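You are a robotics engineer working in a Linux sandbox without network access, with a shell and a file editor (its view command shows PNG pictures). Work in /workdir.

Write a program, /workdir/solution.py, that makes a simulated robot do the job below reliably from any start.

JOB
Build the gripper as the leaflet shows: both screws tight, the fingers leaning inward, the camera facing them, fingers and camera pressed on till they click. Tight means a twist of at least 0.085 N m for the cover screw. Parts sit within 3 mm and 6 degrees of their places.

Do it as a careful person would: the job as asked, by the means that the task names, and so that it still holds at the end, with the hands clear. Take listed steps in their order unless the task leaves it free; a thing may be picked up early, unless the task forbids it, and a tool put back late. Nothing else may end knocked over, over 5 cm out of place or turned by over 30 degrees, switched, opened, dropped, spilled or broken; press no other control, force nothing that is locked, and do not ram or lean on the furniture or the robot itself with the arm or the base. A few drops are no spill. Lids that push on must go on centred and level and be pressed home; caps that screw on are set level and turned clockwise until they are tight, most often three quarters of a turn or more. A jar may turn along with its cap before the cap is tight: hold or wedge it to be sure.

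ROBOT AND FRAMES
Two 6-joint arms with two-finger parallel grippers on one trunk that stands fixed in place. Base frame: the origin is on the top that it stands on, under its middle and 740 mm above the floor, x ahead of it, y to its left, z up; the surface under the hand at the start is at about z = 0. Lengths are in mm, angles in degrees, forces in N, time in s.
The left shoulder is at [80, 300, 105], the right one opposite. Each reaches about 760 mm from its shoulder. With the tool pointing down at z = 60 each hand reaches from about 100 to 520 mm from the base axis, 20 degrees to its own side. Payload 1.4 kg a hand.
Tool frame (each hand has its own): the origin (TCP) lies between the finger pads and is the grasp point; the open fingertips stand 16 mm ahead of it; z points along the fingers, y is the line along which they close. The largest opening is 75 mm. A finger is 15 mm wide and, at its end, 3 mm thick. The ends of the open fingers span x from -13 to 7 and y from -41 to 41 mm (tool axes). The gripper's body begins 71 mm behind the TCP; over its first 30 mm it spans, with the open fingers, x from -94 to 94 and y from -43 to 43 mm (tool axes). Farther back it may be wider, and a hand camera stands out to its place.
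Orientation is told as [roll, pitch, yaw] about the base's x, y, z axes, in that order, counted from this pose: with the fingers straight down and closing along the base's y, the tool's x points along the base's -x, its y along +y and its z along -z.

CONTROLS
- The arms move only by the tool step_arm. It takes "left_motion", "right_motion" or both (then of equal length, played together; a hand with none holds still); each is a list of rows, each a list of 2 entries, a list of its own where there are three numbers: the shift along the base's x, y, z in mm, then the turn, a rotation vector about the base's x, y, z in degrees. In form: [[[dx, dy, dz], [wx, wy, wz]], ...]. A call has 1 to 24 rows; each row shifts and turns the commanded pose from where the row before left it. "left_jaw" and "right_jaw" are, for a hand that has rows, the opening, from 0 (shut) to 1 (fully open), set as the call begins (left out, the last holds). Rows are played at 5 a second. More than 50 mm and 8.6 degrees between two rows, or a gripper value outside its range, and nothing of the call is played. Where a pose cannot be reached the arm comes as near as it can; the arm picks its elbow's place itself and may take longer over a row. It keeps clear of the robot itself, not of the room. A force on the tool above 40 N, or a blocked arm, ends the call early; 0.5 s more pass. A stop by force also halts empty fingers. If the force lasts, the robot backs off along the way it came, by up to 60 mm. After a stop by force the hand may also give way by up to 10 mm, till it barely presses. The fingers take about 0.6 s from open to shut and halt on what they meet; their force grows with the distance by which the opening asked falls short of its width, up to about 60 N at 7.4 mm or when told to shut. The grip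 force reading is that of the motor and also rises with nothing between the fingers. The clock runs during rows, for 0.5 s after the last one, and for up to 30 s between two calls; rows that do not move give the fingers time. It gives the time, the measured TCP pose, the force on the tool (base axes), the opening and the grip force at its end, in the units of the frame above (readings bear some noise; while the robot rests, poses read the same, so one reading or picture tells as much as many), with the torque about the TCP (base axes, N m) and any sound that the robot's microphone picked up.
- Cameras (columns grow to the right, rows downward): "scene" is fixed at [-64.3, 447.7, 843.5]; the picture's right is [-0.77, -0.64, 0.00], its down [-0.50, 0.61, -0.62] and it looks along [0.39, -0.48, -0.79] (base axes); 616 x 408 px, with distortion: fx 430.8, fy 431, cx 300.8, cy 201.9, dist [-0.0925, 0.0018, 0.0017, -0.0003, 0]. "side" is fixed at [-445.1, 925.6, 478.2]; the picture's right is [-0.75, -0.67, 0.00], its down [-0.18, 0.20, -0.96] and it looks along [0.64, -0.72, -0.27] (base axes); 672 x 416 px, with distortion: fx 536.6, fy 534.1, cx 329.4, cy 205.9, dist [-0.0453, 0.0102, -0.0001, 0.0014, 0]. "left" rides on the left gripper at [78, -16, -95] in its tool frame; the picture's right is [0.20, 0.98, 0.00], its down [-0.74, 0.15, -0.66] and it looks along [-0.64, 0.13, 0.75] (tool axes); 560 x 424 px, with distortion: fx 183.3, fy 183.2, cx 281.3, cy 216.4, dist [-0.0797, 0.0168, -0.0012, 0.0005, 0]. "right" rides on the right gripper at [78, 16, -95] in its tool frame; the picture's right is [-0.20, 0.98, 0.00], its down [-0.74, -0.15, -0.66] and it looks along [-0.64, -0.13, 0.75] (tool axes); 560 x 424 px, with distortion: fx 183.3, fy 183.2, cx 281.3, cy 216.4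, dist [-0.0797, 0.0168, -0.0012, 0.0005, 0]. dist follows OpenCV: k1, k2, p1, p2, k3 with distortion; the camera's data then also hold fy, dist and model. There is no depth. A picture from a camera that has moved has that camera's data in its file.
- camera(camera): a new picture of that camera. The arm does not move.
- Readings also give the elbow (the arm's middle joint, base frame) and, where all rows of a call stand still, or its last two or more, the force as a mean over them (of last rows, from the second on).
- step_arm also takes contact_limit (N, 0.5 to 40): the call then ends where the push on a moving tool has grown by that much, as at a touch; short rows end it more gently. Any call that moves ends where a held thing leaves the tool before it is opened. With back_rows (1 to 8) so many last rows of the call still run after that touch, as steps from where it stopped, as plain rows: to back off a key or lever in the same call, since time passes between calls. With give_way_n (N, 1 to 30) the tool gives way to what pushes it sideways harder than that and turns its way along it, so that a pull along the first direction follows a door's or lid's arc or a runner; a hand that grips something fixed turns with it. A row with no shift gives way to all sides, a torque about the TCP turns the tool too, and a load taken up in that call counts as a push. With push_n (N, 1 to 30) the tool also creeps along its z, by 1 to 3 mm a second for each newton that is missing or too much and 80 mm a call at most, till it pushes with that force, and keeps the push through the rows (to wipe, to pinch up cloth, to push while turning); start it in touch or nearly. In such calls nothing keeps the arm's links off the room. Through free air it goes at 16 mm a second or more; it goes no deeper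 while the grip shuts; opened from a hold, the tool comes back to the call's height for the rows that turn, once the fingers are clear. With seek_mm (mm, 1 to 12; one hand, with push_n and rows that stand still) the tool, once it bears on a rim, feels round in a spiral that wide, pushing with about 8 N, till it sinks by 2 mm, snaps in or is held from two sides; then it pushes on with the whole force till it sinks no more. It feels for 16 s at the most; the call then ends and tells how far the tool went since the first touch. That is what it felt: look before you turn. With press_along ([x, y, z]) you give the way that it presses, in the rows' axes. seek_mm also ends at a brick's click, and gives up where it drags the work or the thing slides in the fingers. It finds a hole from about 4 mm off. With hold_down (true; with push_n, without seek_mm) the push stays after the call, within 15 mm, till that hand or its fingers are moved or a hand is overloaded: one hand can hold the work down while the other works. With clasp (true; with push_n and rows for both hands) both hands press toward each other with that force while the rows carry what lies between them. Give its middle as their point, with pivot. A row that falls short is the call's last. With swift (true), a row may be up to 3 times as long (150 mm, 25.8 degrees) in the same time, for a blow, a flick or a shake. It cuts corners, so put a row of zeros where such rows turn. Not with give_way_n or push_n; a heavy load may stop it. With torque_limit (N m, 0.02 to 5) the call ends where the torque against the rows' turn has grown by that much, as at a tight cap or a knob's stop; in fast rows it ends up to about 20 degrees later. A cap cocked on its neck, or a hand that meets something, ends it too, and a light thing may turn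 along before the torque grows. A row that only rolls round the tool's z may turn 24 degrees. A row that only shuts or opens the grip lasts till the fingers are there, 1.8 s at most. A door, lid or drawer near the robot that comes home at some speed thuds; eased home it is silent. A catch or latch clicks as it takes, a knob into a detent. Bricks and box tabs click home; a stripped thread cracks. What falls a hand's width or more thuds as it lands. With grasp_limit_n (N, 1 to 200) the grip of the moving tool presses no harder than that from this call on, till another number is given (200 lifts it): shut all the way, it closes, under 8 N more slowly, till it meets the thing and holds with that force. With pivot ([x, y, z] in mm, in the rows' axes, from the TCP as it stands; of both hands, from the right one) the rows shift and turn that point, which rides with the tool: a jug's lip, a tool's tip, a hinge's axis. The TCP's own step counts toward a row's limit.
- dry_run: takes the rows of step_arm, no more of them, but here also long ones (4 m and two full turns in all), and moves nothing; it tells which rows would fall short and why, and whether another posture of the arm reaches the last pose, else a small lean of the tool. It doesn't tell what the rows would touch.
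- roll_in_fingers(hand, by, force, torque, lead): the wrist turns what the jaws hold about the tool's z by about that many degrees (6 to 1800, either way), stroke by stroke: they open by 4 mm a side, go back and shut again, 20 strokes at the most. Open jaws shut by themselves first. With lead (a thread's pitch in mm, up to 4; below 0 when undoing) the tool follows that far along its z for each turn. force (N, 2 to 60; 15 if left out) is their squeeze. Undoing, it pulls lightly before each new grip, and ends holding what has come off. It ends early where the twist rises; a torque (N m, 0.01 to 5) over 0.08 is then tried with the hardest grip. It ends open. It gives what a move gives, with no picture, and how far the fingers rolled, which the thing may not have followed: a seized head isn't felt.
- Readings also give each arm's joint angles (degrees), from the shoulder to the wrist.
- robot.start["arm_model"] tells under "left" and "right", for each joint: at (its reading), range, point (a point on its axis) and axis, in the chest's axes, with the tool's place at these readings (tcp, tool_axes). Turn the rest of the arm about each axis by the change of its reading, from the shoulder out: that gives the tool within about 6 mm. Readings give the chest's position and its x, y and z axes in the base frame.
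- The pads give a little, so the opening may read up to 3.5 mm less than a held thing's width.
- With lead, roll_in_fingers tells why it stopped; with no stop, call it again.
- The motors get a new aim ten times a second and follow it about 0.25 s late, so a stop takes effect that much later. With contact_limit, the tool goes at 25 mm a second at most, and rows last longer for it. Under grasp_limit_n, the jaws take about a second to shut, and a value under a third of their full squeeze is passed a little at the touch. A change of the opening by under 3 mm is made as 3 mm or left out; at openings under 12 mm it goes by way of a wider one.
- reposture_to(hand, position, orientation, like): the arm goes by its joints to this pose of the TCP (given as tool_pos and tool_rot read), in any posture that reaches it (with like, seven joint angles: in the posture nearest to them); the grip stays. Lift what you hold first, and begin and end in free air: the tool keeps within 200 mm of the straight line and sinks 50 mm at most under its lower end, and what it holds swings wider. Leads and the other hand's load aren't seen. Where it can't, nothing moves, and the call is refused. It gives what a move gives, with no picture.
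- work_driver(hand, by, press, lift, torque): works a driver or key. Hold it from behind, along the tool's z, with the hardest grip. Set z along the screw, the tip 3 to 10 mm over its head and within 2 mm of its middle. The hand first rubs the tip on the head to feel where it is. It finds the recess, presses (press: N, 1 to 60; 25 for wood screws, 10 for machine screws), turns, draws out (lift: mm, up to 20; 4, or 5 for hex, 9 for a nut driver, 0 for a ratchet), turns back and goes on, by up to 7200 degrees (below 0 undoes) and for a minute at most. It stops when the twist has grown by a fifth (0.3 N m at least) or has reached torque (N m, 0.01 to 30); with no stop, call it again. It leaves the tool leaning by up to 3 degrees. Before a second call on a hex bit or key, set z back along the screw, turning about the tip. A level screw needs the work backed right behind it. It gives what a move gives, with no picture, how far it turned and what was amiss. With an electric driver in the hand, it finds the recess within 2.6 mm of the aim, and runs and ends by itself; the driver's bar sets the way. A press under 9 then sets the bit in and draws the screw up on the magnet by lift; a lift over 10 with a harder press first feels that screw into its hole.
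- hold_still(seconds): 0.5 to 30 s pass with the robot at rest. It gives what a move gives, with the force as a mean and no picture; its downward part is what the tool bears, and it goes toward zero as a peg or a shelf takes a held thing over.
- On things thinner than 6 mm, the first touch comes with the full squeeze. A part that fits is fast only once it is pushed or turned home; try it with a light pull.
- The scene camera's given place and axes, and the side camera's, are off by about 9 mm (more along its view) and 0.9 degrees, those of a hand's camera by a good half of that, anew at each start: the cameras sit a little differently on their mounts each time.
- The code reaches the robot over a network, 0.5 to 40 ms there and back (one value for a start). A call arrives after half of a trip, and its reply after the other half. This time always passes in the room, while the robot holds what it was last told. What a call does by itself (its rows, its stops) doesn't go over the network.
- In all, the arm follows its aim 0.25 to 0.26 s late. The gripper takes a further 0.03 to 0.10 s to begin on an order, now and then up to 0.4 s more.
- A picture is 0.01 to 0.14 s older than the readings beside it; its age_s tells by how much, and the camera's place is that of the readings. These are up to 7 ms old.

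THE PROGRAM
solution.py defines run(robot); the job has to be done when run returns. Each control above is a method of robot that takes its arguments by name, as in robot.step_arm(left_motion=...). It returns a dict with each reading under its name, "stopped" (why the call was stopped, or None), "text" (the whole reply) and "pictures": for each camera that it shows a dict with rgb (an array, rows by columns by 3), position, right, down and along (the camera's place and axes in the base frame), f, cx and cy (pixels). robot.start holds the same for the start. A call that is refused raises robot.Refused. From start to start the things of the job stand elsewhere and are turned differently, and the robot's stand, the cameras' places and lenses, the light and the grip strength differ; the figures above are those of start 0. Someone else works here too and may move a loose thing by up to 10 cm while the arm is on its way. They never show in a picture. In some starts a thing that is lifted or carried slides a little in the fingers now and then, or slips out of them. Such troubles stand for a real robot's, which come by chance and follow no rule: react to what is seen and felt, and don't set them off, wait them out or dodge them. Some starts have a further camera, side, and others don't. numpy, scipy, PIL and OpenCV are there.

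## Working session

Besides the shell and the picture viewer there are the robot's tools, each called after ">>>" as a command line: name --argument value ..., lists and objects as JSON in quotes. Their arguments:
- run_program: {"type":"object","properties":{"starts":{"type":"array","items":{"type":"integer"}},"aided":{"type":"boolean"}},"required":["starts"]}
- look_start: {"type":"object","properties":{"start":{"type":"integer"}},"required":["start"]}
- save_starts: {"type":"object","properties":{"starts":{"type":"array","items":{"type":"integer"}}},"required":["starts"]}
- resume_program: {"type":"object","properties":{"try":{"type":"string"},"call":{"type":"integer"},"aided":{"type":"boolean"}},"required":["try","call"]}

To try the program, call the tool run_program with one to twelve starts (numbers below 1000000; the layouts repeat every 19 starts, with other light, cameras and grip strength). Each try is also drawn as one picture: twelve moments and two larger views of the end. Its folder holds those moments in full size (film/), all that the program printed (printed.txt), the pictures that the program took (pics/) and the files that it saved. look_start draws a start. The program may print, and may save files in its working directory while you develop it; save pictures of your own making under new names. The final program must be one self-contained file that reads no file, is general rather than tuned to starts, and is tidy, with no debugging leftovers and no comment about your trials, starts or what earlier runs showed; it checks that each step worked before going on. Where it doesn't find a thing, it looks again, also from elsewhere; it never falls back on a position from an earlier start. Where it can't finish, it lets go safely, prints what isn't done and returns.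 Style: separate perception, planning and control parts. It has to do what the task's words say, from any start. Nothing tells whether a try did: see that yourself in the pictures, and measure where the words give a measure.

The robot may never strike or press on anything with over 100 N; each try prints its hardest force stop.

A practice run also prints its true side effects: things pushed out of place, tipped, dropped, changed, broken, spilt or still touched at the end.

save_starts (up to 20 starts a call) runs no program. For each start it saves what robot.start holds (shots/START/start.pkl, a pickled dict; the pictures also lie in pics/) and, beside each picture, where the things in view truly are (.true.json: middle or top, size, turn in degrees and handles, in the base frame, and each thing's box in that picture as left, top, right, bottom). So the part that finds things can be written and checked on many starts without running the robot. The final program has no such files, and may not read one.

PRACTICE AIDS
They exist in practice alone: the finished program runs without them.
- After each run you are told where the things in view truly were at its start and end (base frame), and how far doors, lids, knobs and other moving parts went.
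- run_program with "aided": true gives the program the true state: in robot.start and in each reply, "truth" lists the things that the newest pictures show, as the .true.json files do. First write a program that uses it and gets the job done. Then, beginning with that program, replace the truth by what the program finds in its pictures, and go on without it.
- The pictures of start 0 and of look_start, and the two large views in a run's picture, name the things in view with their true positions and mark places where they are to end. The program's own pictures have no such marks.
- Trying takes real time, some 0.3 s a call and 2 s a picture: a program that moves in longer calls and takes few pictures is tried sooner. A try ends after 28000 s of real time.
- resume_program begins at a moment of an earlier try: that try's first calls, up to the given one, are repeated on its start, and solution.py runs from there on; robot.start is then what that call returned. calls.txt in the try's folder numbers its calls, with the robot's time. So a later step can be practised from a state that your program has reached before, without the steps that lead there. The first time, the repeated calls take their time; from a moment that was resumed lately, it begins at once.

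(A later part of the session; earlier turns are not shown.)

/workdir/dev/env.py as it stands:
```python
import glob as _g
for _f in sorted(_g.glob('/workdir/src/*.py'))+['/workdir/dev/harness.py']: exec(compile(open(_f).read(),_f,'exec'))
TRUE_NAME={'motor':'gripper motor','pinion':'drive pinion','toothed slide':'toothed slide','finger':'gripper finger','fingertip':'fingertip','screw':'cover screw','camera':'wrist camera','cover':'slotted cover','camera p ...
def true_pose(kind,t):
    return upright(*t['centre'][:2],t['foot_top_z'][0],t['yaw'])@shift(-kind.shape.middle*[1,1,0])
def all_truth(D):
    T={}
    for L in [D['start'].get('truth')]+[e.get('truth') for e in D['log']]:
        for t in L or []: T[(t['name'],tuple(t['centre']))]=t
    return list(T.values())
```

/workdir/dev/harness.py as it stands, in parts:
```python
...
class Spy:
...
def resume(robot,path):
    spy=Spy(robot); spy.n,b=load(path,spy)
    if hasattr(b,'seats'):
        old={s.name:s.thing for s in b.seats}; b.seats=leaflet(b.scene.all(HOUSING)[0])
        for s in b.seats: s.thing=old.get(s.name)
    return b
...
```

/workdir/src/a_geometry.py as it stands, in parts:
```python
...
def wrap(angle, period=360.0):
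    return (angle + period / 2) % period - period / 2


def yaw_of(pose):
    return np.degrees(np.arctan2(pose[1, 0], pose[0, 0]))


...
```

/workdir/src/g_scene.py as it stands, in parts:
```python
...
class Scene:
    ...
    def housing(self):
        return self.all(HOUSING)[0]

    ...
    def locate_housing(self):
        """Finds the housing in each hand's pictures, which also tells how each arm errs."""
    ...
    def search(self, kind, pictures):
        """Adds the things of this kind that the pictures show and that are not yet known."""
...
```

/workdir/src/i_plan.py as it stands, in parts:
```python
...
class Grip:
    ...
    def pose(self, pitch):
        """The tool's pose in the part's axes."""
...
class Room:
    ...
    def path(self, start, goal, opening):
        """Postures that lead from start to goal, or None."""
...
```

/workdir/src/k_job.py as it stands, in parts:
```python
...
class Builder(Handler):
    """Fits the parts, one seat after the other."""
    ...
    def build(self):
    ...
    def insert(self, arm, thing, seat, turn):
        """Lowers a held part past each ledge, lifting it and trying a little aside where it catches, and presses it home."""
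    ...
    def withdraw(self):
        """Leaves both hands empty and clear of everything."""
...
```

>>> run_program --starts '[10,11,12,13,14,15,16,17,18]' --aided true

```text
start 10: the program ran to its end; ended at 88 s after 48 calls; force stops 0; side effects: none; picture: runs/030_start10/film.png
truly, at the start (base frame, mm): gripper motor middle [495.0, -40.0, 19.0], turned -91.0 degrees; drive pinion middle [310.0, 279.0, 5.0], turned 120.0 degrees; toothed slide middle [276.0, 156.0, 14.0], turned 151.0 degrees; toothed slide middle [242.0, -42.0, 14.0], turned -7.0 degrees; slotted cover middle [398.0, 154.0, 8.0], turned -92.0 degrees; fingertip middle [267.0, 101.0, 12.0], turned 58.0 degrees; fingertip middle [340.0, -353.0, 12.0], turned -116.0 degrees; camera post middle [435.0, -329.0, 47.0], turned -84.0 degrees; cover screw middle [354.0, -271.0, 9.0], turned -82.0 degrees; cover screw middle [206.0, -114.0, 9.0], turned 172.0 degrees; gripper finger middle [260.0, -290.0, 30.0], turned -91.0 degrees; gripper finger middle [457.0, 16.0, 30.0], turned 137.0 degrees; wrist camera middle [454.0, -137.0, 17.0], turned 67.0 degrees; t-handle hex key middle [441.0, -376.0, 57.0], turned -84.0 degrees; tool holder middle [434.0, -314.0, 13.0], turned -84.0 degrees; parts bin middle [605.0, 320.0, 63.0], turned -90.0 degrees
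truly, at the end (base frame, mm): gripper motor middle [495.0, -40.0, 19.0], turned -91.0 degrees; drive pinion middle [310.0, 279.0, 5.0], turned 120.0 degrees; toothed slide middle [242.0, -42.0, 14.0], turned -7.0 degrees; slotted cover middle [398.0, 154.0, 8.0], turned -92.0 degrees; fingertip middle [267.0, 101.0, 12.0], turned 58.0 degrees; fingertip middle [340.0, -353.0, 12.0], turned -116.0 degrees; camera post middle [435.0, -329.0, 47.0], turned -84.0 degrees; cover screw middle [354.0, -271.0, 9.0], turned -82.0 degrees; cover screw middle [206.0, -114.0, 9.0], turned 172.0 degrees; gripper finger middle [260.0, -290.0, 30.0], turned -91.0 degrees; gripper finger middle [457.0, 16.0, 30.0], turned 137.0 degrees; wrist camera middle [454.0, -137.0, 17.0], turned 67.0 degrees; t-handle hex key middle [441.0, -376.0, 57.0], turned -84.0 degrees; tool holder middle [434.0, -314.0, 13.0], turned -84.0 degrees; parts bin middle [605.0, 320.0, 63.0], turned -90.0 degrees; parts bin middle [605.0, 480.0, 63.0], turned -88.0 degrees
== survey: call 48, t=88.0

start 11: the program ran to its end; ended at 88 s after 49 calls; force stops 0; side effects: none; picture: runs/030_start11/film.png
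truly, at the start (base frame, mm): gripper motor middle [288.0, 181.0, 19.0], turned -135.0 degrees; drive pinion middle [472.0, 84.0, 5.0], turned 115.0 degrees; toothed slide middle [381.0, 463.0, 14.0], turned -39.0 degrees; toothed slide middle [240.0, 322.0, 14.0], turned -83.0 degrees; slotted cover middle [442.0, 313.0, 8.0], turned -91.0 degrees; fingertip middle [306.0, 44.0, 12.0], turned -179.0 degrees; fingertip middle [252.0, 36.0, 12.0], turned 136.0 degrees; camera post middle [361.0, -135.0, 47.0], turned -116.0 degrees; cover screw middle [241.0, -98.0, 9.0], turned -81.0 degrees; cover screw middle [475.0, -236.0, 9.0], turned 55.0 degrees; gripper finger middle [266.0, 117.0, 30.0], turned 138.0 degrees; gripper finger middle [184.0, -3.0, 30.0], turned -53.0 degrees; wrist camera middle [252.0, -50.0, 17.0], turned -90.0 degrees; t-handle hex key middle [340.0, -177.0, 57.0], turned -116.0 degrees; tool holder middle [368.0, -121.0, 13.0], turned -116.0 degrees; filament spool middle [665.0, -350.0, 31.0], turned -71.0 degrees
truly, at the end (base frame, mm): gripper motor middle [288.0, 181.0, 19.0], turned -135.0 degrees; drive pinion middle [472.0, 84.0, 5.0], turned 115.0 degrees; toothed slide middle [381.0, 463.0, 14.0], turned -39.0 degrees; toothed slide middle [240.0, 322.0, 14.0], turned -83.0 degrees; slotted cover middle [442.0, 313.0, 8.0], turned -91.0 degrees; fingertip middle [306.0, 44.0, 12.0], turned -179.0 degrees; fingertip middle [252.0, 36.0, 12.0], turned 136.0 degrees; camera post middle [361.0, -135.0, 47.0], turned -116.0 degrees; cover screw middle [241.0, -98.0, 9.0], turned -81.0 degrees; cover screw middle [475.0, -236.0, 9.0], turned 55.0 degrees; gripper finger middle [266.0, 117.0, 30.0], turned 138.0 degrees; gripper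 finger middle [184.0, -3.0, 30.0], turned -53.0 degrees; wrist camera middle [252.0, -50.0, 17.0], turned -90.0 degrees; t-handle hex key middle [340.0, -177.0, 57.0], turned -116.0 degrees; tool holder middle [368.0, -121.0, 13.0], turned -116.0 degrees; filament spool middle [665.0, -350.0, 31.0], turned -71.0 degrees
== survey: call 49, t=87.5

start 12: the program ran to its end; ended at 88 s after 48 calls; force stops 0; side effects: none; picture: runs/030_start12/film.png
truly, at the start (base frame, mm): gripper motor middle [378.0, -10.0, 19.0], turned 89.0 degrees; drive pinion middle [364.0, 330.0, 5.0], turned -142.0 degrees; toothed slide middle [395.0, 425.0, 14.0], turned -76.0 degrees; toothed slide middle [489.0, 354.0, 14.0], turned 177.0 degrees; slotted cover middle [280.0, 207.0, 8.0], turned 33.0 degrees; fingertip middle [260.0, -165.0, 12.0], turned -112.0 degrees; fingertip middle [500.0, -178.0, 12.0], turned -168.0 degrees; camera post middle [514.0, -49.0, 47.0], turned -80.0 degrees; cover screw middle [235.0, -22.0, 9.0], turned -128.0 degrees; cover screw middle [253.0, -67.0, 9.0], turned -9.0 degrees; gripper finger middle [432.0, 233.0, 30.0], turned -44.0 degrees; gripper finger middle [407.0, -240.0, 30.0], turned 180.0 degrees; wrist camera middle [390.0, -126.0, 17.0], turned -130.0 degrees; t-handle hex key middle [522.0, -95.0, 57.0], turned -80.0 degrees; filament spool middle [665.0, -350.0, 31.0], turned -71.0 degrees; tool holder middle [512.0, -34.0, 13.0], turned -80.0 degrees
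truly, at the end (base frame, mm): gripper motor middle [378.0, -10.0, 19.0], turned 89.0 degrees; drive pinion middle [364.0, 330.0, 5.0], turned -142.0 degrees; toothed slide middle [395.0, 425.0, 14.0], turned -76.0 degrees; toothed slide middle [489.0, 354.0, 14.0], turned 177.0 degrees; slotted cover middle [280.0, 207.0, 8.0], turned 33.0 degrees; fingertip middle [260.0, -165.0, 12.0], turned -112.0 degrees; fingertip middle [500.0, -178.0, 12.0], turned -168.0 degrees; camera post middle [514.0, -49.0, 47.0], turned -80.0 degrees; cover screw middle [235.0, -22.0, 9.0], turned -128.0 degrees; cover screw middle [253.0, -67.0, 9.0], turned -9.0 degrees; gripper finger middle [432.0, 233.0, 30.0], turned -44.0 degrees; gripper finger middle [407.0, -240.0, 30.0], turned 180.0 degrees; wrist camera middle [390.0, -126.0, 17.0], turned -130.0 degrees; t-handle hex key middle [522.0, -95.0, 57.0], turned -80.0 degrees; filament spool middle [665.0, -350.0, 31.0], turned -71.0 degrees; parts bin middle [655.0, 470.0, 63.0], turned -90.0 degrees
== survey: call 48, t=87.6

start 13: the program ran to its end; ended at 88 s after 48 calls; force stops 0; side effects: none; picture: runs/030_start13/film.png
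truly, at the start (base frame, mm): gripper motor middle [478.0, 376.0, 19.0], turned 22.0 degrees; drive pinion middle [147.0, 215.0, 5.0], turned -37.0 degrees; toothed slide middle [391.0, 194.0, 14.0], turned 121.0 degrees; toothed slide middle [293.0, 205.0, 14.0], turned -126.0 degrees; slotted cover middle [271.0, 382.0, 8.0], turned 34.0 degrees; fingertip middle [234.0, -237.0, 12.0], turned 169.0 degrees; fingertip middle [292.0, 128.0, 12.0], turned 19.0 degrees; camera post middle [411.0, -125.0, 47.0], turned -78.0 degrees; gripper finger middle [272.0, 6.0, 30.0], turned -21.0 degrees; gripper finger middle [348.0, -364.0, 30.0], turned -44.0 degrees; wrist camera middle [229.0, -176.0, 17.0], turned 163.0 degrees; t-handle hex key middle [420.0, -171.0, 57.0], turned -78.0 degrees; tool holder middle [408.0, -111.0, 13.0], turned -78.0 degrees; parts bin middle [655.0, 420.0, 63.0], turned -90.0 degrees; filament spool middle [665.0, -400.0, 31.0], turned -71.0 degrees; leaflet middle [623.0, 50.0, 133.0], turned -99.0 degrees
truly, at the end (base frame, mm): gripper motor middle [478.0, 376.0, 19.0], turned 22.0 degrees; drive pinion middle [147.0, 215.0, 5.0], turned -37.0 degrees; toothed slide middle [391.0, 194.0, 14.0], turned 121.0 degrees; toothed slide middle [293.0, 205.0, 14.0], turned -126.0 degrees; slotted cover middle [271.0, 382.0, 8.0], turned 34.0 degrees; fingertip middle [234.0, -237.0, 12.0], turned 169.0 degrees; fingertip middle [292.0, 128.0, 12.0], turned 19.0 degrees; camera post middle [411.0, -125.0, 47.0], turned -78.0 degrees; cover screw middle [535.0, -196.0, 9.0], turned -88.0 degrees; gripper finger middle [272.0, 6.0, 30.0], turned -21.0 degrees; gripper finger middle [348.0, -364.0, 30.0], turned -44.0 degrees; wrist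 camera middle [229.0, -176.0, 17.0], turned 163.0 degrees; t-handle hex key middle [420.0, -171.0, 57.0], turned -78.0 degrees; tool holder middle [408.0, -111.0, 13.0], turned -78.0 degrees; parts bin middle [655.0, 420.0, 63.0], turned -90.0 degrees; filament spool middle [665.0, -400.0, 31.0], turned -71.0 degrees
== survey: call 48, t=88.3

start 14: the program ran to its end; ended at 87 s after 48 calls; force stops 0; side effects: none; picture: runs/030_start14/film.png
truly, at the start (base frame, mm): gripper motor middle [288.0, -99.0, 19.0], turned 96.0 degrees; drive pinion middle [286.0, 100.0, 5.0], turned 38.0 degrees; toothed slide middle [199.0, 300.0, 14.0], turned 28.0 degrees; toothed slide middle [396.0, -131.0, 14.0], turned -179.0 degrees; slotted cover middle [367.0, 210.0, 8.0], turned -30.0 degrees; fingertip middle [316.0, -375.0, 12.0], turned -82.0 degrees; fingertip middle [264.0, -8.0, 12.0], turned -5.0 degrees; camera post middle [513.0, -170.0, 47.0], turned -84.0 degrees; cover screw middle [310.0, 191.0, 9.0], turned 122.0 degrees; cover screw middle [246.0, -225.0, 9.0], turned -9.0 degrees; gripper finger middle [225.0, 140.0, 30.0], turned -126.0 degrees; gripper finger middle [397.0, -224.0, 30.0], turned 110.0 degrees; wrist camera middle [270.0, -293.0, 17.0], turned 140.0 degrees; t-handle hex key middle [518.0, -216.0, 57.0], turned -84.0 degrees; tool holder middle [512.0, -155.0, 13.0], turned -84.0 degrees; parts bin middle [655.0, 370.0, 63.0], turned -90.0 degrees
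truly, at the end (base frame, mm): gripper motor middle [288.0, -99.0, 19.0], turned 96.0 degrees; drive pinion middle [286.0, 100.0, 5.0], turned 38.0 degrees; toothed slide middle [199.0, 300.0, 14.0], turned 28.0 degrees; toothed slide middle [396.0, -131.0, 14.0], turned -179.0 degrees; slotted cover middle [367.0, 210.0, 8.0], turned -30.0 degrees; fingertip middle [316.0, -375.0, 12.0], turned -82.0 degrees; fingertip middle [264.0, -8.0, 12.0], turned -5.0 degrees; camera post middle [513.0, -170.0, 47.0], turned -84.0 degrees; cover screw middle [310.0, 191.0, 9.0], turned 122.0 degrees; cover screw middle [246.0, -225.0, 9.0], turned -9.0 degrees; gripper finger middle [225.0, 140.0, 30.0], turned -126.0 degrees; gripper finger middle [397.0, -224.0, 30.0], turned 110.0 degrees; wrist camera middle [270.0, -293.0, 17.0], turned 140.0 degrees; t-handle hex key middle [518.0, -216.0, 57.0], turned -84.0 degrees; tool holder middle [512.0, -155.0, 13.0], turned -84.0 degrees; parts bin middle [655.0, 370.0, 63.0], turned -90.0 degrees
== survey: call 48, t=87.0

start 15: the program ran to its end; ended at 88 s after 48 calls; force stops 0; side effects: none; picture: runs/030_start15/film.png
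truly, at the start (base frame, mm): gripper motor middle [508.0, -63.0, 19.0], turned -71.0 degrees; drive pinion middle [274.0, -34.0, 5.0], turned 135.0 degrees; toothed slide middle [366.0, 175.0, 14.0], turned 162.0 degrees; toothed slide middle [280.0, 203.0, 14.0], turned 37.0 degrees; slotted cover middle [330.0, 309.0, 8.0], turned 20.0 degrees; fingertip middle [430.0, 252.0, 12.0], turned -133.0 degrees; fingertip middle [310.0, 124.0, 12.0], turned 117.0 degrees; camera post middle [482.0, -230.0, 47.0], turned -89.0 degrees; cover screw middle [447.0, 148.0, 17.0], turned 62.0 degrees; cover screw middle [551.0, -198.0, 9.0], turned -118.0 degrees; gripper finger middle [272.0, 41.0, 30.0], turned 75.0 degrees; gripper finger middle [361.0, -39.0, 30.0], turned 44.0 degrees; wrist camera middle [360.0, -152.0, 17.0], turned -59.0 degrees; t-handle hex key middle [482.0, -277.0, 57.0], turned -89.0 degrees; tool holder middle [482.0, -215.0, 13.0], turned -89.0 degrees; filament spool middle [665.0, -400.0, 31.0], turned -71.0 degrees
truly, at the end (base frame, mm): gripper motor middle [508.0, -63.0, 19.0], turned -71.0 degrees; drive pinion middle [274.0, -34.0, 5.0], turned 135.0 degrees; toothed slide middle [366.0, 175.0, 14.0], turned 162.0 degrees; toothed slide middle [280.0, 203.0, 14.0], turned 37.0 degrees; slotted cover middle [330.0, 309.0, 8.0], turned 20.0 degrees; fingertip middle [430.0, 252.0, 12.0], turned -133.0 degrees; fingertip middle [310.0, 124.0, 12.0], turned 117.0 degrees; camera post middle [482.0, -230.0, 47.0], turned -89.0 degrees; cover screw middle [447.0, 148.0, 17.0], turned 62.0 degrees; cover screw middle [551.0, -198.0, 9.0], turned -118.0 degrees; gripper finger middle [272.0, 41.0, 30.0], turned 75.0 degrees; gripper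 finger middle [361.0, -39.0, 30.0], turned 44.0 degrees; wrist camera middle [360.0, -152.0, 17.0], turned -59.0 degrees; t-handle hex key middle [482.0, -277.0, 57.0], turned -89.0 degrees; tool holder middle [482.0, -215.0, 13.0], turned -89.0 degrees; parts bin middle [655.0, 420.0, 63.0], turned -90.0 degrees
== survey: call 48, t=87.6

start 16: the program ran to its end; ended at 87 s after 48 calls; force stops 0; side effects: none; picture: runs/030_start16/film.png
truly, at the start (base frame, mm): gripper motor middle [262.0, -124.0, 19.0], turned 96.0 degrees; drive pinion middle [168.0, 127.0, 5.0], turned 101.0 degrees; toothed slide middle [287.0, 114.0, 14.0], turned 110.0 degrees; toothed slide middle [317.0, 223.0, 14.0], turned -38.0 degrees; slotted cover middle [490.0, 97.0, 8.0], turned 83.0 degrees; fingertip middle [507.0, 4.0, 12.0], turned -36.0 degrees; fingertip middle [275.0, 42.0, 12.0], turned -22.0 degrees; camera post middle [460.0, -240.0, 47.0], turned -79.0 degrees; cover screw middle [239.0, -230.0, 9.0], turned 71.0 degrees; cover screw middle [254.0, -204.0, 9.0], turned -145.0 degrees; gripper finger middle [378.0, 137.0, 30.0], turned 171.0 degrees; gripper finger middle [460.0, -441.0, 30.0], turned 150.0 degrees; wrist camera middle [506.0, -93.0, 17.0], turned 33.0 degrees; t-handle hex key middle [469.0, -286.0, 57.0], turned -79.0 degrees; tool holder middle [457.0, -225.0, 13.0], turned -79.0 degrees; parts bin middle [655.0, 320.0, 63.0], turned -90.0 degrees
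truly, at the end (base frame, mm): gripper motor middle [262.0, -124.0, 19.0], turned 96.0 degrees; drive pinion middle [168.0, 127.0, 5.0], turned 101.0 degrees; toothed slide middle [287.0, 114.0, 14.0], turned 110.0 degrees; toothed slide middle [317.0, 223.0, 14.0], turned -38.0 degrees; slotted cover middle [490.0, 97.0, 8.0], turned 83.0 degrees; fingertip middle [507.0, 4.0, 12.0], turned -36.0 degrees; fingertip middle [275.0, 42.0, 12.0], turned -22.0 degrees; camera post middle [460.0, -240.0, 47.0], turned -79.0 degrees; cover screw middle [239.0, -230.0, 9.0], turned 71.0 degrees; cover screw middle [254.0, -204.0, 9.0], turned -145.0 degrees; gripper finger middle [378.0, 137.0, 30.0], turned 171.0 degrees; gripper finger middle [460.0, -441.0, 30.0], turned 150.0 degrees; wrist camera middle [506.0, -93.0, 17.0], turned 33.0 degrees; t-handle hex key middle [469.0, -286.0, 57.0], turned -79.0 degrees; tool holder middle [457.0, -225.0, 13.0], turned -79.0 degrees; parts bin middle [655.0, 320.0, 63.0], turned -90.0 degrees
== survey: call 48, t=87.4

start 17: the program ran to its end; ended at 87 s after 48 calls; force stops 0; side effects: none; picture: runs/030_start17/film.png
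truly, at the start (base frame, mm): gripper motor middle [282.0, 116.0, 19.0], turned -153.0 degrees; drive pinion middle [510.0, 212.0, 5.0], turned 65.0 degrees; toothed slide middle [228.0, 293.0, 14.0], turned -32.0 degrees; toothed slide middle [306.0, 494.0, 14.0], turned -145.0 degrees; slotted cover middle [453.0, 333.0, 8.0], turned 63.0 degrees; fingertip middle [464.0, 182.0, 12.0], turned 83.0 degrees; fingertip middle [551.0, -177.0, 12.0], turned -112.0 degrees; camera post middle [460.0, -120.0, 47.0], turned -102.0 degrees; cover screw middle [349.0, -76.0, 9.0], turned -120.0 degrees; gripper finger middle [221.0, 69.0, 30.0], turned -80.0 degrees; gripper finger middle [379.0, -144.0, 30.0], turned -4.0 degrees; wrist camera middle [321.0, 22.0, 17.0], turned 127.0 degrees; t-handle hex key middle [451.0, -166.0, 57.0], turned -102.0 degrees; tool holder middle [463.0, -105.0, 13.0], turned -102.0 degrees; filament spool middle [665.0, -350.0, 31.0], turned -71.0 degrees; parts bin middle [655.0, 470.0, 63.0], turned -90.0 degrees
truly, at the end (base frame, mm): gripper motor middle [282.0, 116.0, 19.0], turned -153.0 degrees; drive pinion middle [510.0, 212.0, 5.0], turned 65.0 degrees; toothed slide middle [228.0, 293.0, 14.0], turned -32.0 degrees; toothed slide middle [306.0, 494.0, 14.0], turned -145.0 degrees; slotted cover middle [453.0, 333.0, 8.0], turned 63.0 degrees; fingertip middle [464.0, 182.0, 12.0], turned 83.0 degrees; fingertip middle [551.0, -177.0, 12.0], turned -112.0 degrees; camera post middle [460.0, -120.0, 47.0], turned -102.0 degrees; cover screw middle [349.0, -76.0, 9.0], turned -120.0 degrees; gripper finger middle [221.0, 69.0, 30.0], turned -80.0 degrees; gripper finger middle [379.0, -144.0, 30.0], turned -4.0 degrees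; wrist camera middle [321.0, 22.0, 17.0], turned 127.0 degrees; t-handle hex key middle [451.0, -166.0, 57.0], turned -102.0 degrees; tool holder middle [463.0, -105.0, 13.0], turned -102.0 degrees; filament spool middle [665.0, -350.0, 31.0], turned -71.0 degrees; parts bin middle [655.0, 470.0, 63.0], turned -90.0 degrees
== survey: call 48, t=86.8

start 18: the program ran to its end; ended at 87 s after 48 calls; force stops 0; side effects: none; picture: runs/030_start18/film.png
truly, at the start (base frame, mm): gripper motor middle [321.0, 88.0, 19.0], turned -54.0 degrees; drive pinion middle [147.0, -58.0, 5.0], turned -60.0 degrees; toothed slide middle [250.0, 23.0, 14.0], turned 98.0 degrees; toothed slide middle [194.0, 254.0, 14.0], turned -61.0 degrees; slotted cover middle [334.0, 205.0, 8.0], turned 141.0 degrees; fingertip middle [467.0, -368.0, 12.0], turned 72.0 degrees; fingertip middle [142.0, -231.0, 12.0], turned -132.0 degrees; camera post middle [371.0, -400.0, 47.0], turned -86.0 degrees; cover screw middle [453.0, -195.0, 9.0], turned 7.0 degrees; gripper finger middle [144.0, -168.0, 30.0], turned 78.0 degrees; gripper finger middle [437.0, -113.0, 30.0], turned -130.0 degrees; wrist camera middle [289.0, -217.0, 17.0], turned 0.0 degrees; tool holder middle [370.0, -386.0, 13.0], turned -86.0 degrees; t-handle hex key middle [375.0, -447.0, 57.0], turned -86.0 degrees; parts bin middle [605.0, 270.0, 63.0], turned -90.0 degrees; parts bin middle [605.0, 430.0, 63.0], turned -88.0 degrees
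truly, at the end (base frame, mm): gripper motor middle [321.0, 88.0, 19.0], turned -54.0 degrees; drive pinion middle [147.0, -58.0, 5.0], turned -60.0 degrees; toothed slide middle [250.0, 23.0, 14.0], turned 98.0 degrees; toothed slide middle [194.0, 254.0, 14.0], turned -61.0 degrees; slotted cover middle [334.0, 205.0, 8.0], turned 141.0 degrees; fingertip middle [467.0, -368.0, 12.0], turned 72.0 degrees; fingertip middle [142.0, -231.0, 12.0], turned -132.0 degrees; camera post middle [371.0, -400.0, 47.0], turned -86.0 degrees; cover screw middle [453.0, -195.0, 9.0], turned 7.0 degrees; gripper finger middle [144.0, -168.0, 30.0], turned 78.0 degrees; gripper finger middle [437.0, -113.0, 30.0], turned -130.0 degrees; wrist camera middle [289.0, -217.0, 17.0], turned 0.0 degrees; t-handle hex key middle [375.0, -447.0, 57.0], turned -86.0 degrees; tool holder middle [370.0, -386.0, 13.0], turned -86.0 degrees; parts bin middle [605.0, 430.0, 63.0], turned -88.0 degrees; parts bin middle [605.0, 270.0, 63.0], turned -90.0 degrees
== survey: call 48, t=86.9
```

```bash
cd /workdir; ls pics | head -30; cat dev/ts2.py
```

```text
from ts import *
for run in sys.argv[1:]:
    t=time.time(); S,D=scene_of(run); B=S.belief; TR=all_truth(D)
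    print(run,S.locate_housing(),S.all(HOUSING)[0].pose[:2,3],round(yaw_of(S.all(HOUSING)[0].pose),1),round(time.time()-t,1))
    for kind in (HOLDER,COVER,RACK,CAMERA,TIP,PINION,MOTOR,FINGER,SCREW):
        t=time.time(); S.search(kind,S.pictures); out=[]
        for th in S.all(kind):
            P=min((true_pose(kind,t) for t in TR if t['name']==TRUE_NAME[kind.name]),key=lambda P:norm(P[:3,3]-th.pose[:3,3]))
            out.append(f"{(th.pose-P)[:3,3].round(1)} {wrap(yaw_of(th.pose)-yaw_of(P),kind.period or 1e-9):.1f}")
        print(f'  {kind.name:14}',*out,'|',[float(d[0]) for d in S.debug],round(time.time()-t,1))
    for h in HANDS:
        q=S.pictures[0].postures[h]; print(h,B.errors[h][:6],B.errors[h][12:],'home err',(B.tool(h,q)[0]-B.chains[h].pose(q))[:3,3])
```

```bash
cd /workdir/dev; cat > ev.py <<'EOF'
from env import *
import glob
def ck(s,name='survey'):
    return resume(type('R',(),dict(start=None,Refused=None)),sorted(glob.glob(f'/workdir/runs/0[23][90]_start{s}/ck_{name}.pkl'))[-1])
def truths(b):
    T={}
    for n,L in b.truths:
        for t in L: T[(t['name'],tuple(np.round(t['centre'])))]=t
    return list(T.values())
if __name__=='__main__':
  for s in sys.argv[1:]:
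    t0=time.time(); b=ck(s); S=b.scene; TR=truths(b)
    ok=S.locate_housing(); print('start',s,ok,S.housing.pose[:2,3],round(yaw_of(S.housing.pose),1))
    for kind in LOOSE_KINDS:
        S.search(kind,S.pictures); out=[]; bad=len(S.all(kind))<kind.count
        tr=[true_pose(kind,t) for t in TR if t['name']==TRUE_NAME[kind.name]]
        for th in S.all(kind):
            P=min(tr,key=lambda P:norm(P[:3,3]-th.pose[:3,3]))
            dy=wrap(yaw_of(th.pose)-yaw_of(P),kind.period or 1e-9)
            if kind is FINGER: pass
            out.append(f"{(th.pose-P)[:3,3].round(1)} {dy:.1f}")
            bad|=norm((th.pose-P)[:3,3])>5 or abs(dy)>6
        ms=sorted([float(d[0]) for d in S.debug],reverse=True)
        weak=len(ms)>=kind.count and ms[kind.count-1]<0.3 or len(ms)>kind.count and ms[kind.count]>0.18
        if bad or weak: print(f'  {"BAD" if bad else "   "} {kind.name:14}',*out,'|',[(float(m),p) for m,p in S.debug if m>0.1],'true',[P[:2,3].round().tolist() for P in tr] if bad else '')
    print('  t',round(time.time()-t0,1),flush=True)
EOF
cd /workdir; cat > solution.py <<'EOF'
import sys; sys.path.insert(0,'/workdir/dev')
from env import *
def run(robot):
    b=Builder(Spy(robot))
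    try: b.build()
    except Trouble as t: print('FAILED',t)
    b.withdraw()
EOF
cd dev; (OMP_NUM_THREADS=1 python ev.py $(seq 0 18) > /tmp/ev.txt 2>&1 &) ; sleep 60; cat /tmp/ev.txt
```

```text
Traceback (most recent call last):
  File "/workdir/dev/ev.py", line 12, in <module>
    t0=time.time(); b=ck(s); S=b.scene; TR=truths(b)
                      ~~^^^
  File "/workdir/dev/ev.py", line 4, in ck
    return resume(type('R',(),dict(start=None,Refused=None)),sorted(glob.glob(f'/workdir/runs/0[23][90]_start{s}/ck_{name}.pkl'))[-1])
  File "/workdir/dev/harness.py", line 44, in resume
    old={s.name:s.thing for s in b.seats}; b.seats=leaflet(b.scene.all(HOUSING)[0])
                                                           ~~~~~~~~~~~~~~~~~~~~^^^
IndexError: list index out of range
```

```bash
cd /workdir/dev; sed -i "s/    if hasattr(b,'seats'):/    if b.seats:/" harness.py; (OMP_NUM_THREADS=1 python ev.py $(seq 0 18) > /tmp/ev.txt 2>&1 &) ; sleep 45; cat /tmp/ev.txt
```

```text
start 0 True [330.08  19.78] -90.1
      tool holder    [-0.1 -0.5 -0. ] -0.5 | [(0.36, [256.0, 246.0]), (0.74, [391.0, -201.0]), (0.14, [341.0, -616.0]), (0.11, [83.0, -256.0]), (0.15, [172.0, -618.0])] true 
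      pinion         [ 0.4 -0.2 -0. ] -0.6 | [(0.29, [140.0, 89.0])] true 
  BAD screw          [-0.6 -1.1 -0. ] 0.0 | [(0.44, [326.0, -349.0])] true [[368.0, -25.0], [327.0, -348.0]]
  t 21.6
start 1 False [380.65  20.52] -90.0
  BAD tool holder    [ 2.8  6.  -0. ] 0.1 | [(0.23, [276.0, 299.0]), (0.72, [510.0, -203.0]), (0.11, [416.0, -619.0]), (0.12, [87.0, -261.0])] true [[502.0, -214.0]]
  BAD camera         [3.4 3.5 0. ] 180.0 | [(0.48, [299.0, -247.0]), (0.22, [225.0, 134.0])] true [[293.0, -249.0]]
      pinion         [0.7 4.5 0. ] 0.8 | [(0.2, [475.0, -38.0])] true 
  BAD screw          | [] true [[508.0, -104.0], [488.0, 25.0]]
  t 20.6
```

>>> run_program --starts '[1]' --aided true

```text
start 1: the program ran to its end; ended at 339 s after 234 calls; force stops 0; side effects: none; picture: runs/031_start1/film.png
truly, at the start (base frame, mm): gripper motor middle [226.0, 126.0, 19.0], turned -125.0 degrees; drive pinion middle [474.0, -42.0, 5.0], turned -14.0 degrees; toothed slide middle [355.0, 155.0, 14.0], turned 109.0 degrees; toothed slide middle [470.0, 203.0, 14.0], turned -128.0 degrees; slotted cover middle [274.0, 295.0, 8.0], turned -170.0 degrees; fingertip middle [223.0, 34.0, 12.0], turned -145.0 degrees; fingertip middle [430.0, -146.0, 12.0], turned -129.0 degrees; camera post middle [502.0, -229.0, 47.0], turned -91.0 degrees; cover screw middle [508.0, -104.0, 9.0], turned -31.0 degrees; cover screw middle [488.0, 25.0, 9.0], turned -18.0 degrees; gripper finger middle [394.0, -331.0, 30.0], turned 33.0 degrees; gripper finger middle [356.0, -112.0, 30.0], turned 120.0 degrees; wrist camera middle [294.0, -245.0, 17.0], turned 161.0 degrees; t-handle hex key middle [501.0, -276.0, 57.0], turned -91.0 degrees; tool holder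 middle [502.0, -214.0, 13.0], turned -91.0 degrees; parts bin middle [655.0, 370.0, 63.0], turned -90.0 degrees
truly, at the end (base frame, mm): gripper motor middle [380.0, 20.0, 43.0], turned 90.0 degrees; drive pinion middle [380.0, 20.0, 57.0], turned -2.0 degrees; toothed slide middle [388.0, 32.0, 66.0], turned 91.0 degrees; toothed slide middle [372.0, 8.0, 66.0], turned -90.0 degrees; slotted cover middle [380.0, 20.0, 71.0], turned 90.0 degrees; fingertip middle [223.0, 34.0, 12.0], turned -145.0 degrees; fingertip middle [430.0, -146.0, 12.0], turned -129.0 degrees; camera post middle [502.0, -229.0, 47.0], turned -91.0 degrees; cover screw middle [508.0, -104.0, 9.0], turned -31.0 degrees; cover screw middle [412.0, 20.0, 70.0], turned -50.0 degrees; gripper finger middle [394.0, -331.0, 30.0], turned 33.0 degrees; gripper finger middle [356.0, -112.0, 30.0], turned 120.0 degrees; wrist camera middle [294.0, -245.0, 17.0], turned 161.0 degrees; t-handle hex key middle [501.0, -276.0, 57.0], turned -91.0 degrees; tool holder middle [502.0, -214.0, 13.0], turned -91.0 degrees; parts bin middle [655.0, 370.0, 63.0], turned -90.0 degrees
32 -2.44 9.09] ()
relaxed [0.30 0.30 0.08] [-0.50 0.60 -0.30]
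left (0.94,0.75) [-0.26 0.04 0.49 -0.02 -0.00 -0.07] T[0.1 0.3 -0.6 y0 t0/0]
== firstslide: call 132, t=215.9
second slide 0.97 left Grip(yaw=180, width=12, low=13, bite=13, flat=True, lip=0.0) 0.97 0 False
over (None,0.86) False T[-0.7 0.2 0.0 y0 t0/0]
lifted [-0.69 -0.10 0.42 -0.00 0.02 0.03] (0.92) 10.80 T[-0.5 0.9 0.2 y1 t0/0]
arrived (0.90,0.84) [2.52 0.13 24.20] 10.80 T[-0.3 0.1 -0.2 y1 t0/0]
tried (0.92,0.87) [0.00 0.00] [-0.72 -0.19 4.38] [0.56 -0.25 0.15]
pushed 8.00 [-1.33 0.61 -0.62] [-0.29 -0.22 8.19] ()
relaxed [-1.73 0.36 0.24] [-0.50 -0.60 0.70]
left (0.92,0.85) [-0.24 -0.04 0.92 -0.01 -0.00 -0.07] T[-0.3 -1.1 -1.0 y0 t0/0]
== secondslide: call 164, t=252.0
cover 0.90 left Grip(yaw=15, width=21.9, low=6, bite=9, flat=False, lip=0) 0.90 0 False
over (0.87,0.73) False T[-3.2 -1.4 0.0 y1 t0/0]
lifted [-0.30 0.06 -0.28 0.02 -0.09 -0.14] (0.87) 20.60 T[-2.7 -1.5 -0.8 y1 t0/0]
arrived (0.92,0.88) [-5.06 -0.87 29.88] 20.60 T[-0.8 0.5 0.6 y1 t1/1]
tried (0.92,0.85) [0.00 0.00] [-2.88 0.70 7.76] [1.86 -1.37 -0.49]
tried (0.93,0.84) [0.00 0.00] [-0.17 1.03 3.11] [1.02 -0.88 4.93]
tried (0.96,0.85) [-0.00 0.00] [0.61 0.54 -0.44] [0.37 0.12 2.25]
pushed 8.00 [-0.38 0.56 -1.25] [1.27 -0.94 7.73] ()
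relaxed [-0.08 0.92 -0.37] [0.80 -0.10 -0.90]
left (0.95,0.90) [0.20 -0.07 0.26 0.17 -0.09 -0.14] T[-0.4 -0.3 0.2 y0 t0/0]
== cover: call 199, t=296.0
first screw 0.90 left Grip(yaw=300, width=9.9, low=12.8, bite=5, flat=False, lip=0) 0.90 2 False
over (0.78,0.83) False T[-0.7 -0.1 -0.0 y0 t0/0]
lifted [0.26 -0.42 0.50 -0.04 -0.02 0.70] (0.77) 8.40 T[-1.0 -1.3 -0.0 y0 t0/0]
arrived (0.84,0.79) [0.86 1.39 17.41] 8.40 T[0.0 -0.2 0.1 y0 t0/0]
tried (0.86,0.76) [0.00 0.00] [0.14 -0.03 -0.05] [1.18 -0.18 0.59]
pushed 4.00 [-0.10 0.60 -0.64] [-1.01 0.81 3.67] ()
relaxed [0.30 0.61 -0.18] [-0.20 0.50 1.20]
left (0.83,0.72) [0.09 0.07 0.00 -0.01 0.01 -0.00] T[-0.7 -0.4 0.5 y0 t0/0]
first screw: there is no room to turn it
first screw: there is no room to turn it
first screw: there is no room to turn it
first screw: there is no room to turn it
first screw: there is no room to turn it
first screw: there is no room to turn it
first screw: there is no room to turn it
first screw: there is no room to turn it
first screw: there is no room to turn it
first screw: there is no room to turn it
first screw: there is no room to turn it
first screw: there is no room to turn it
FAILED the first screw could not be fitted
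```

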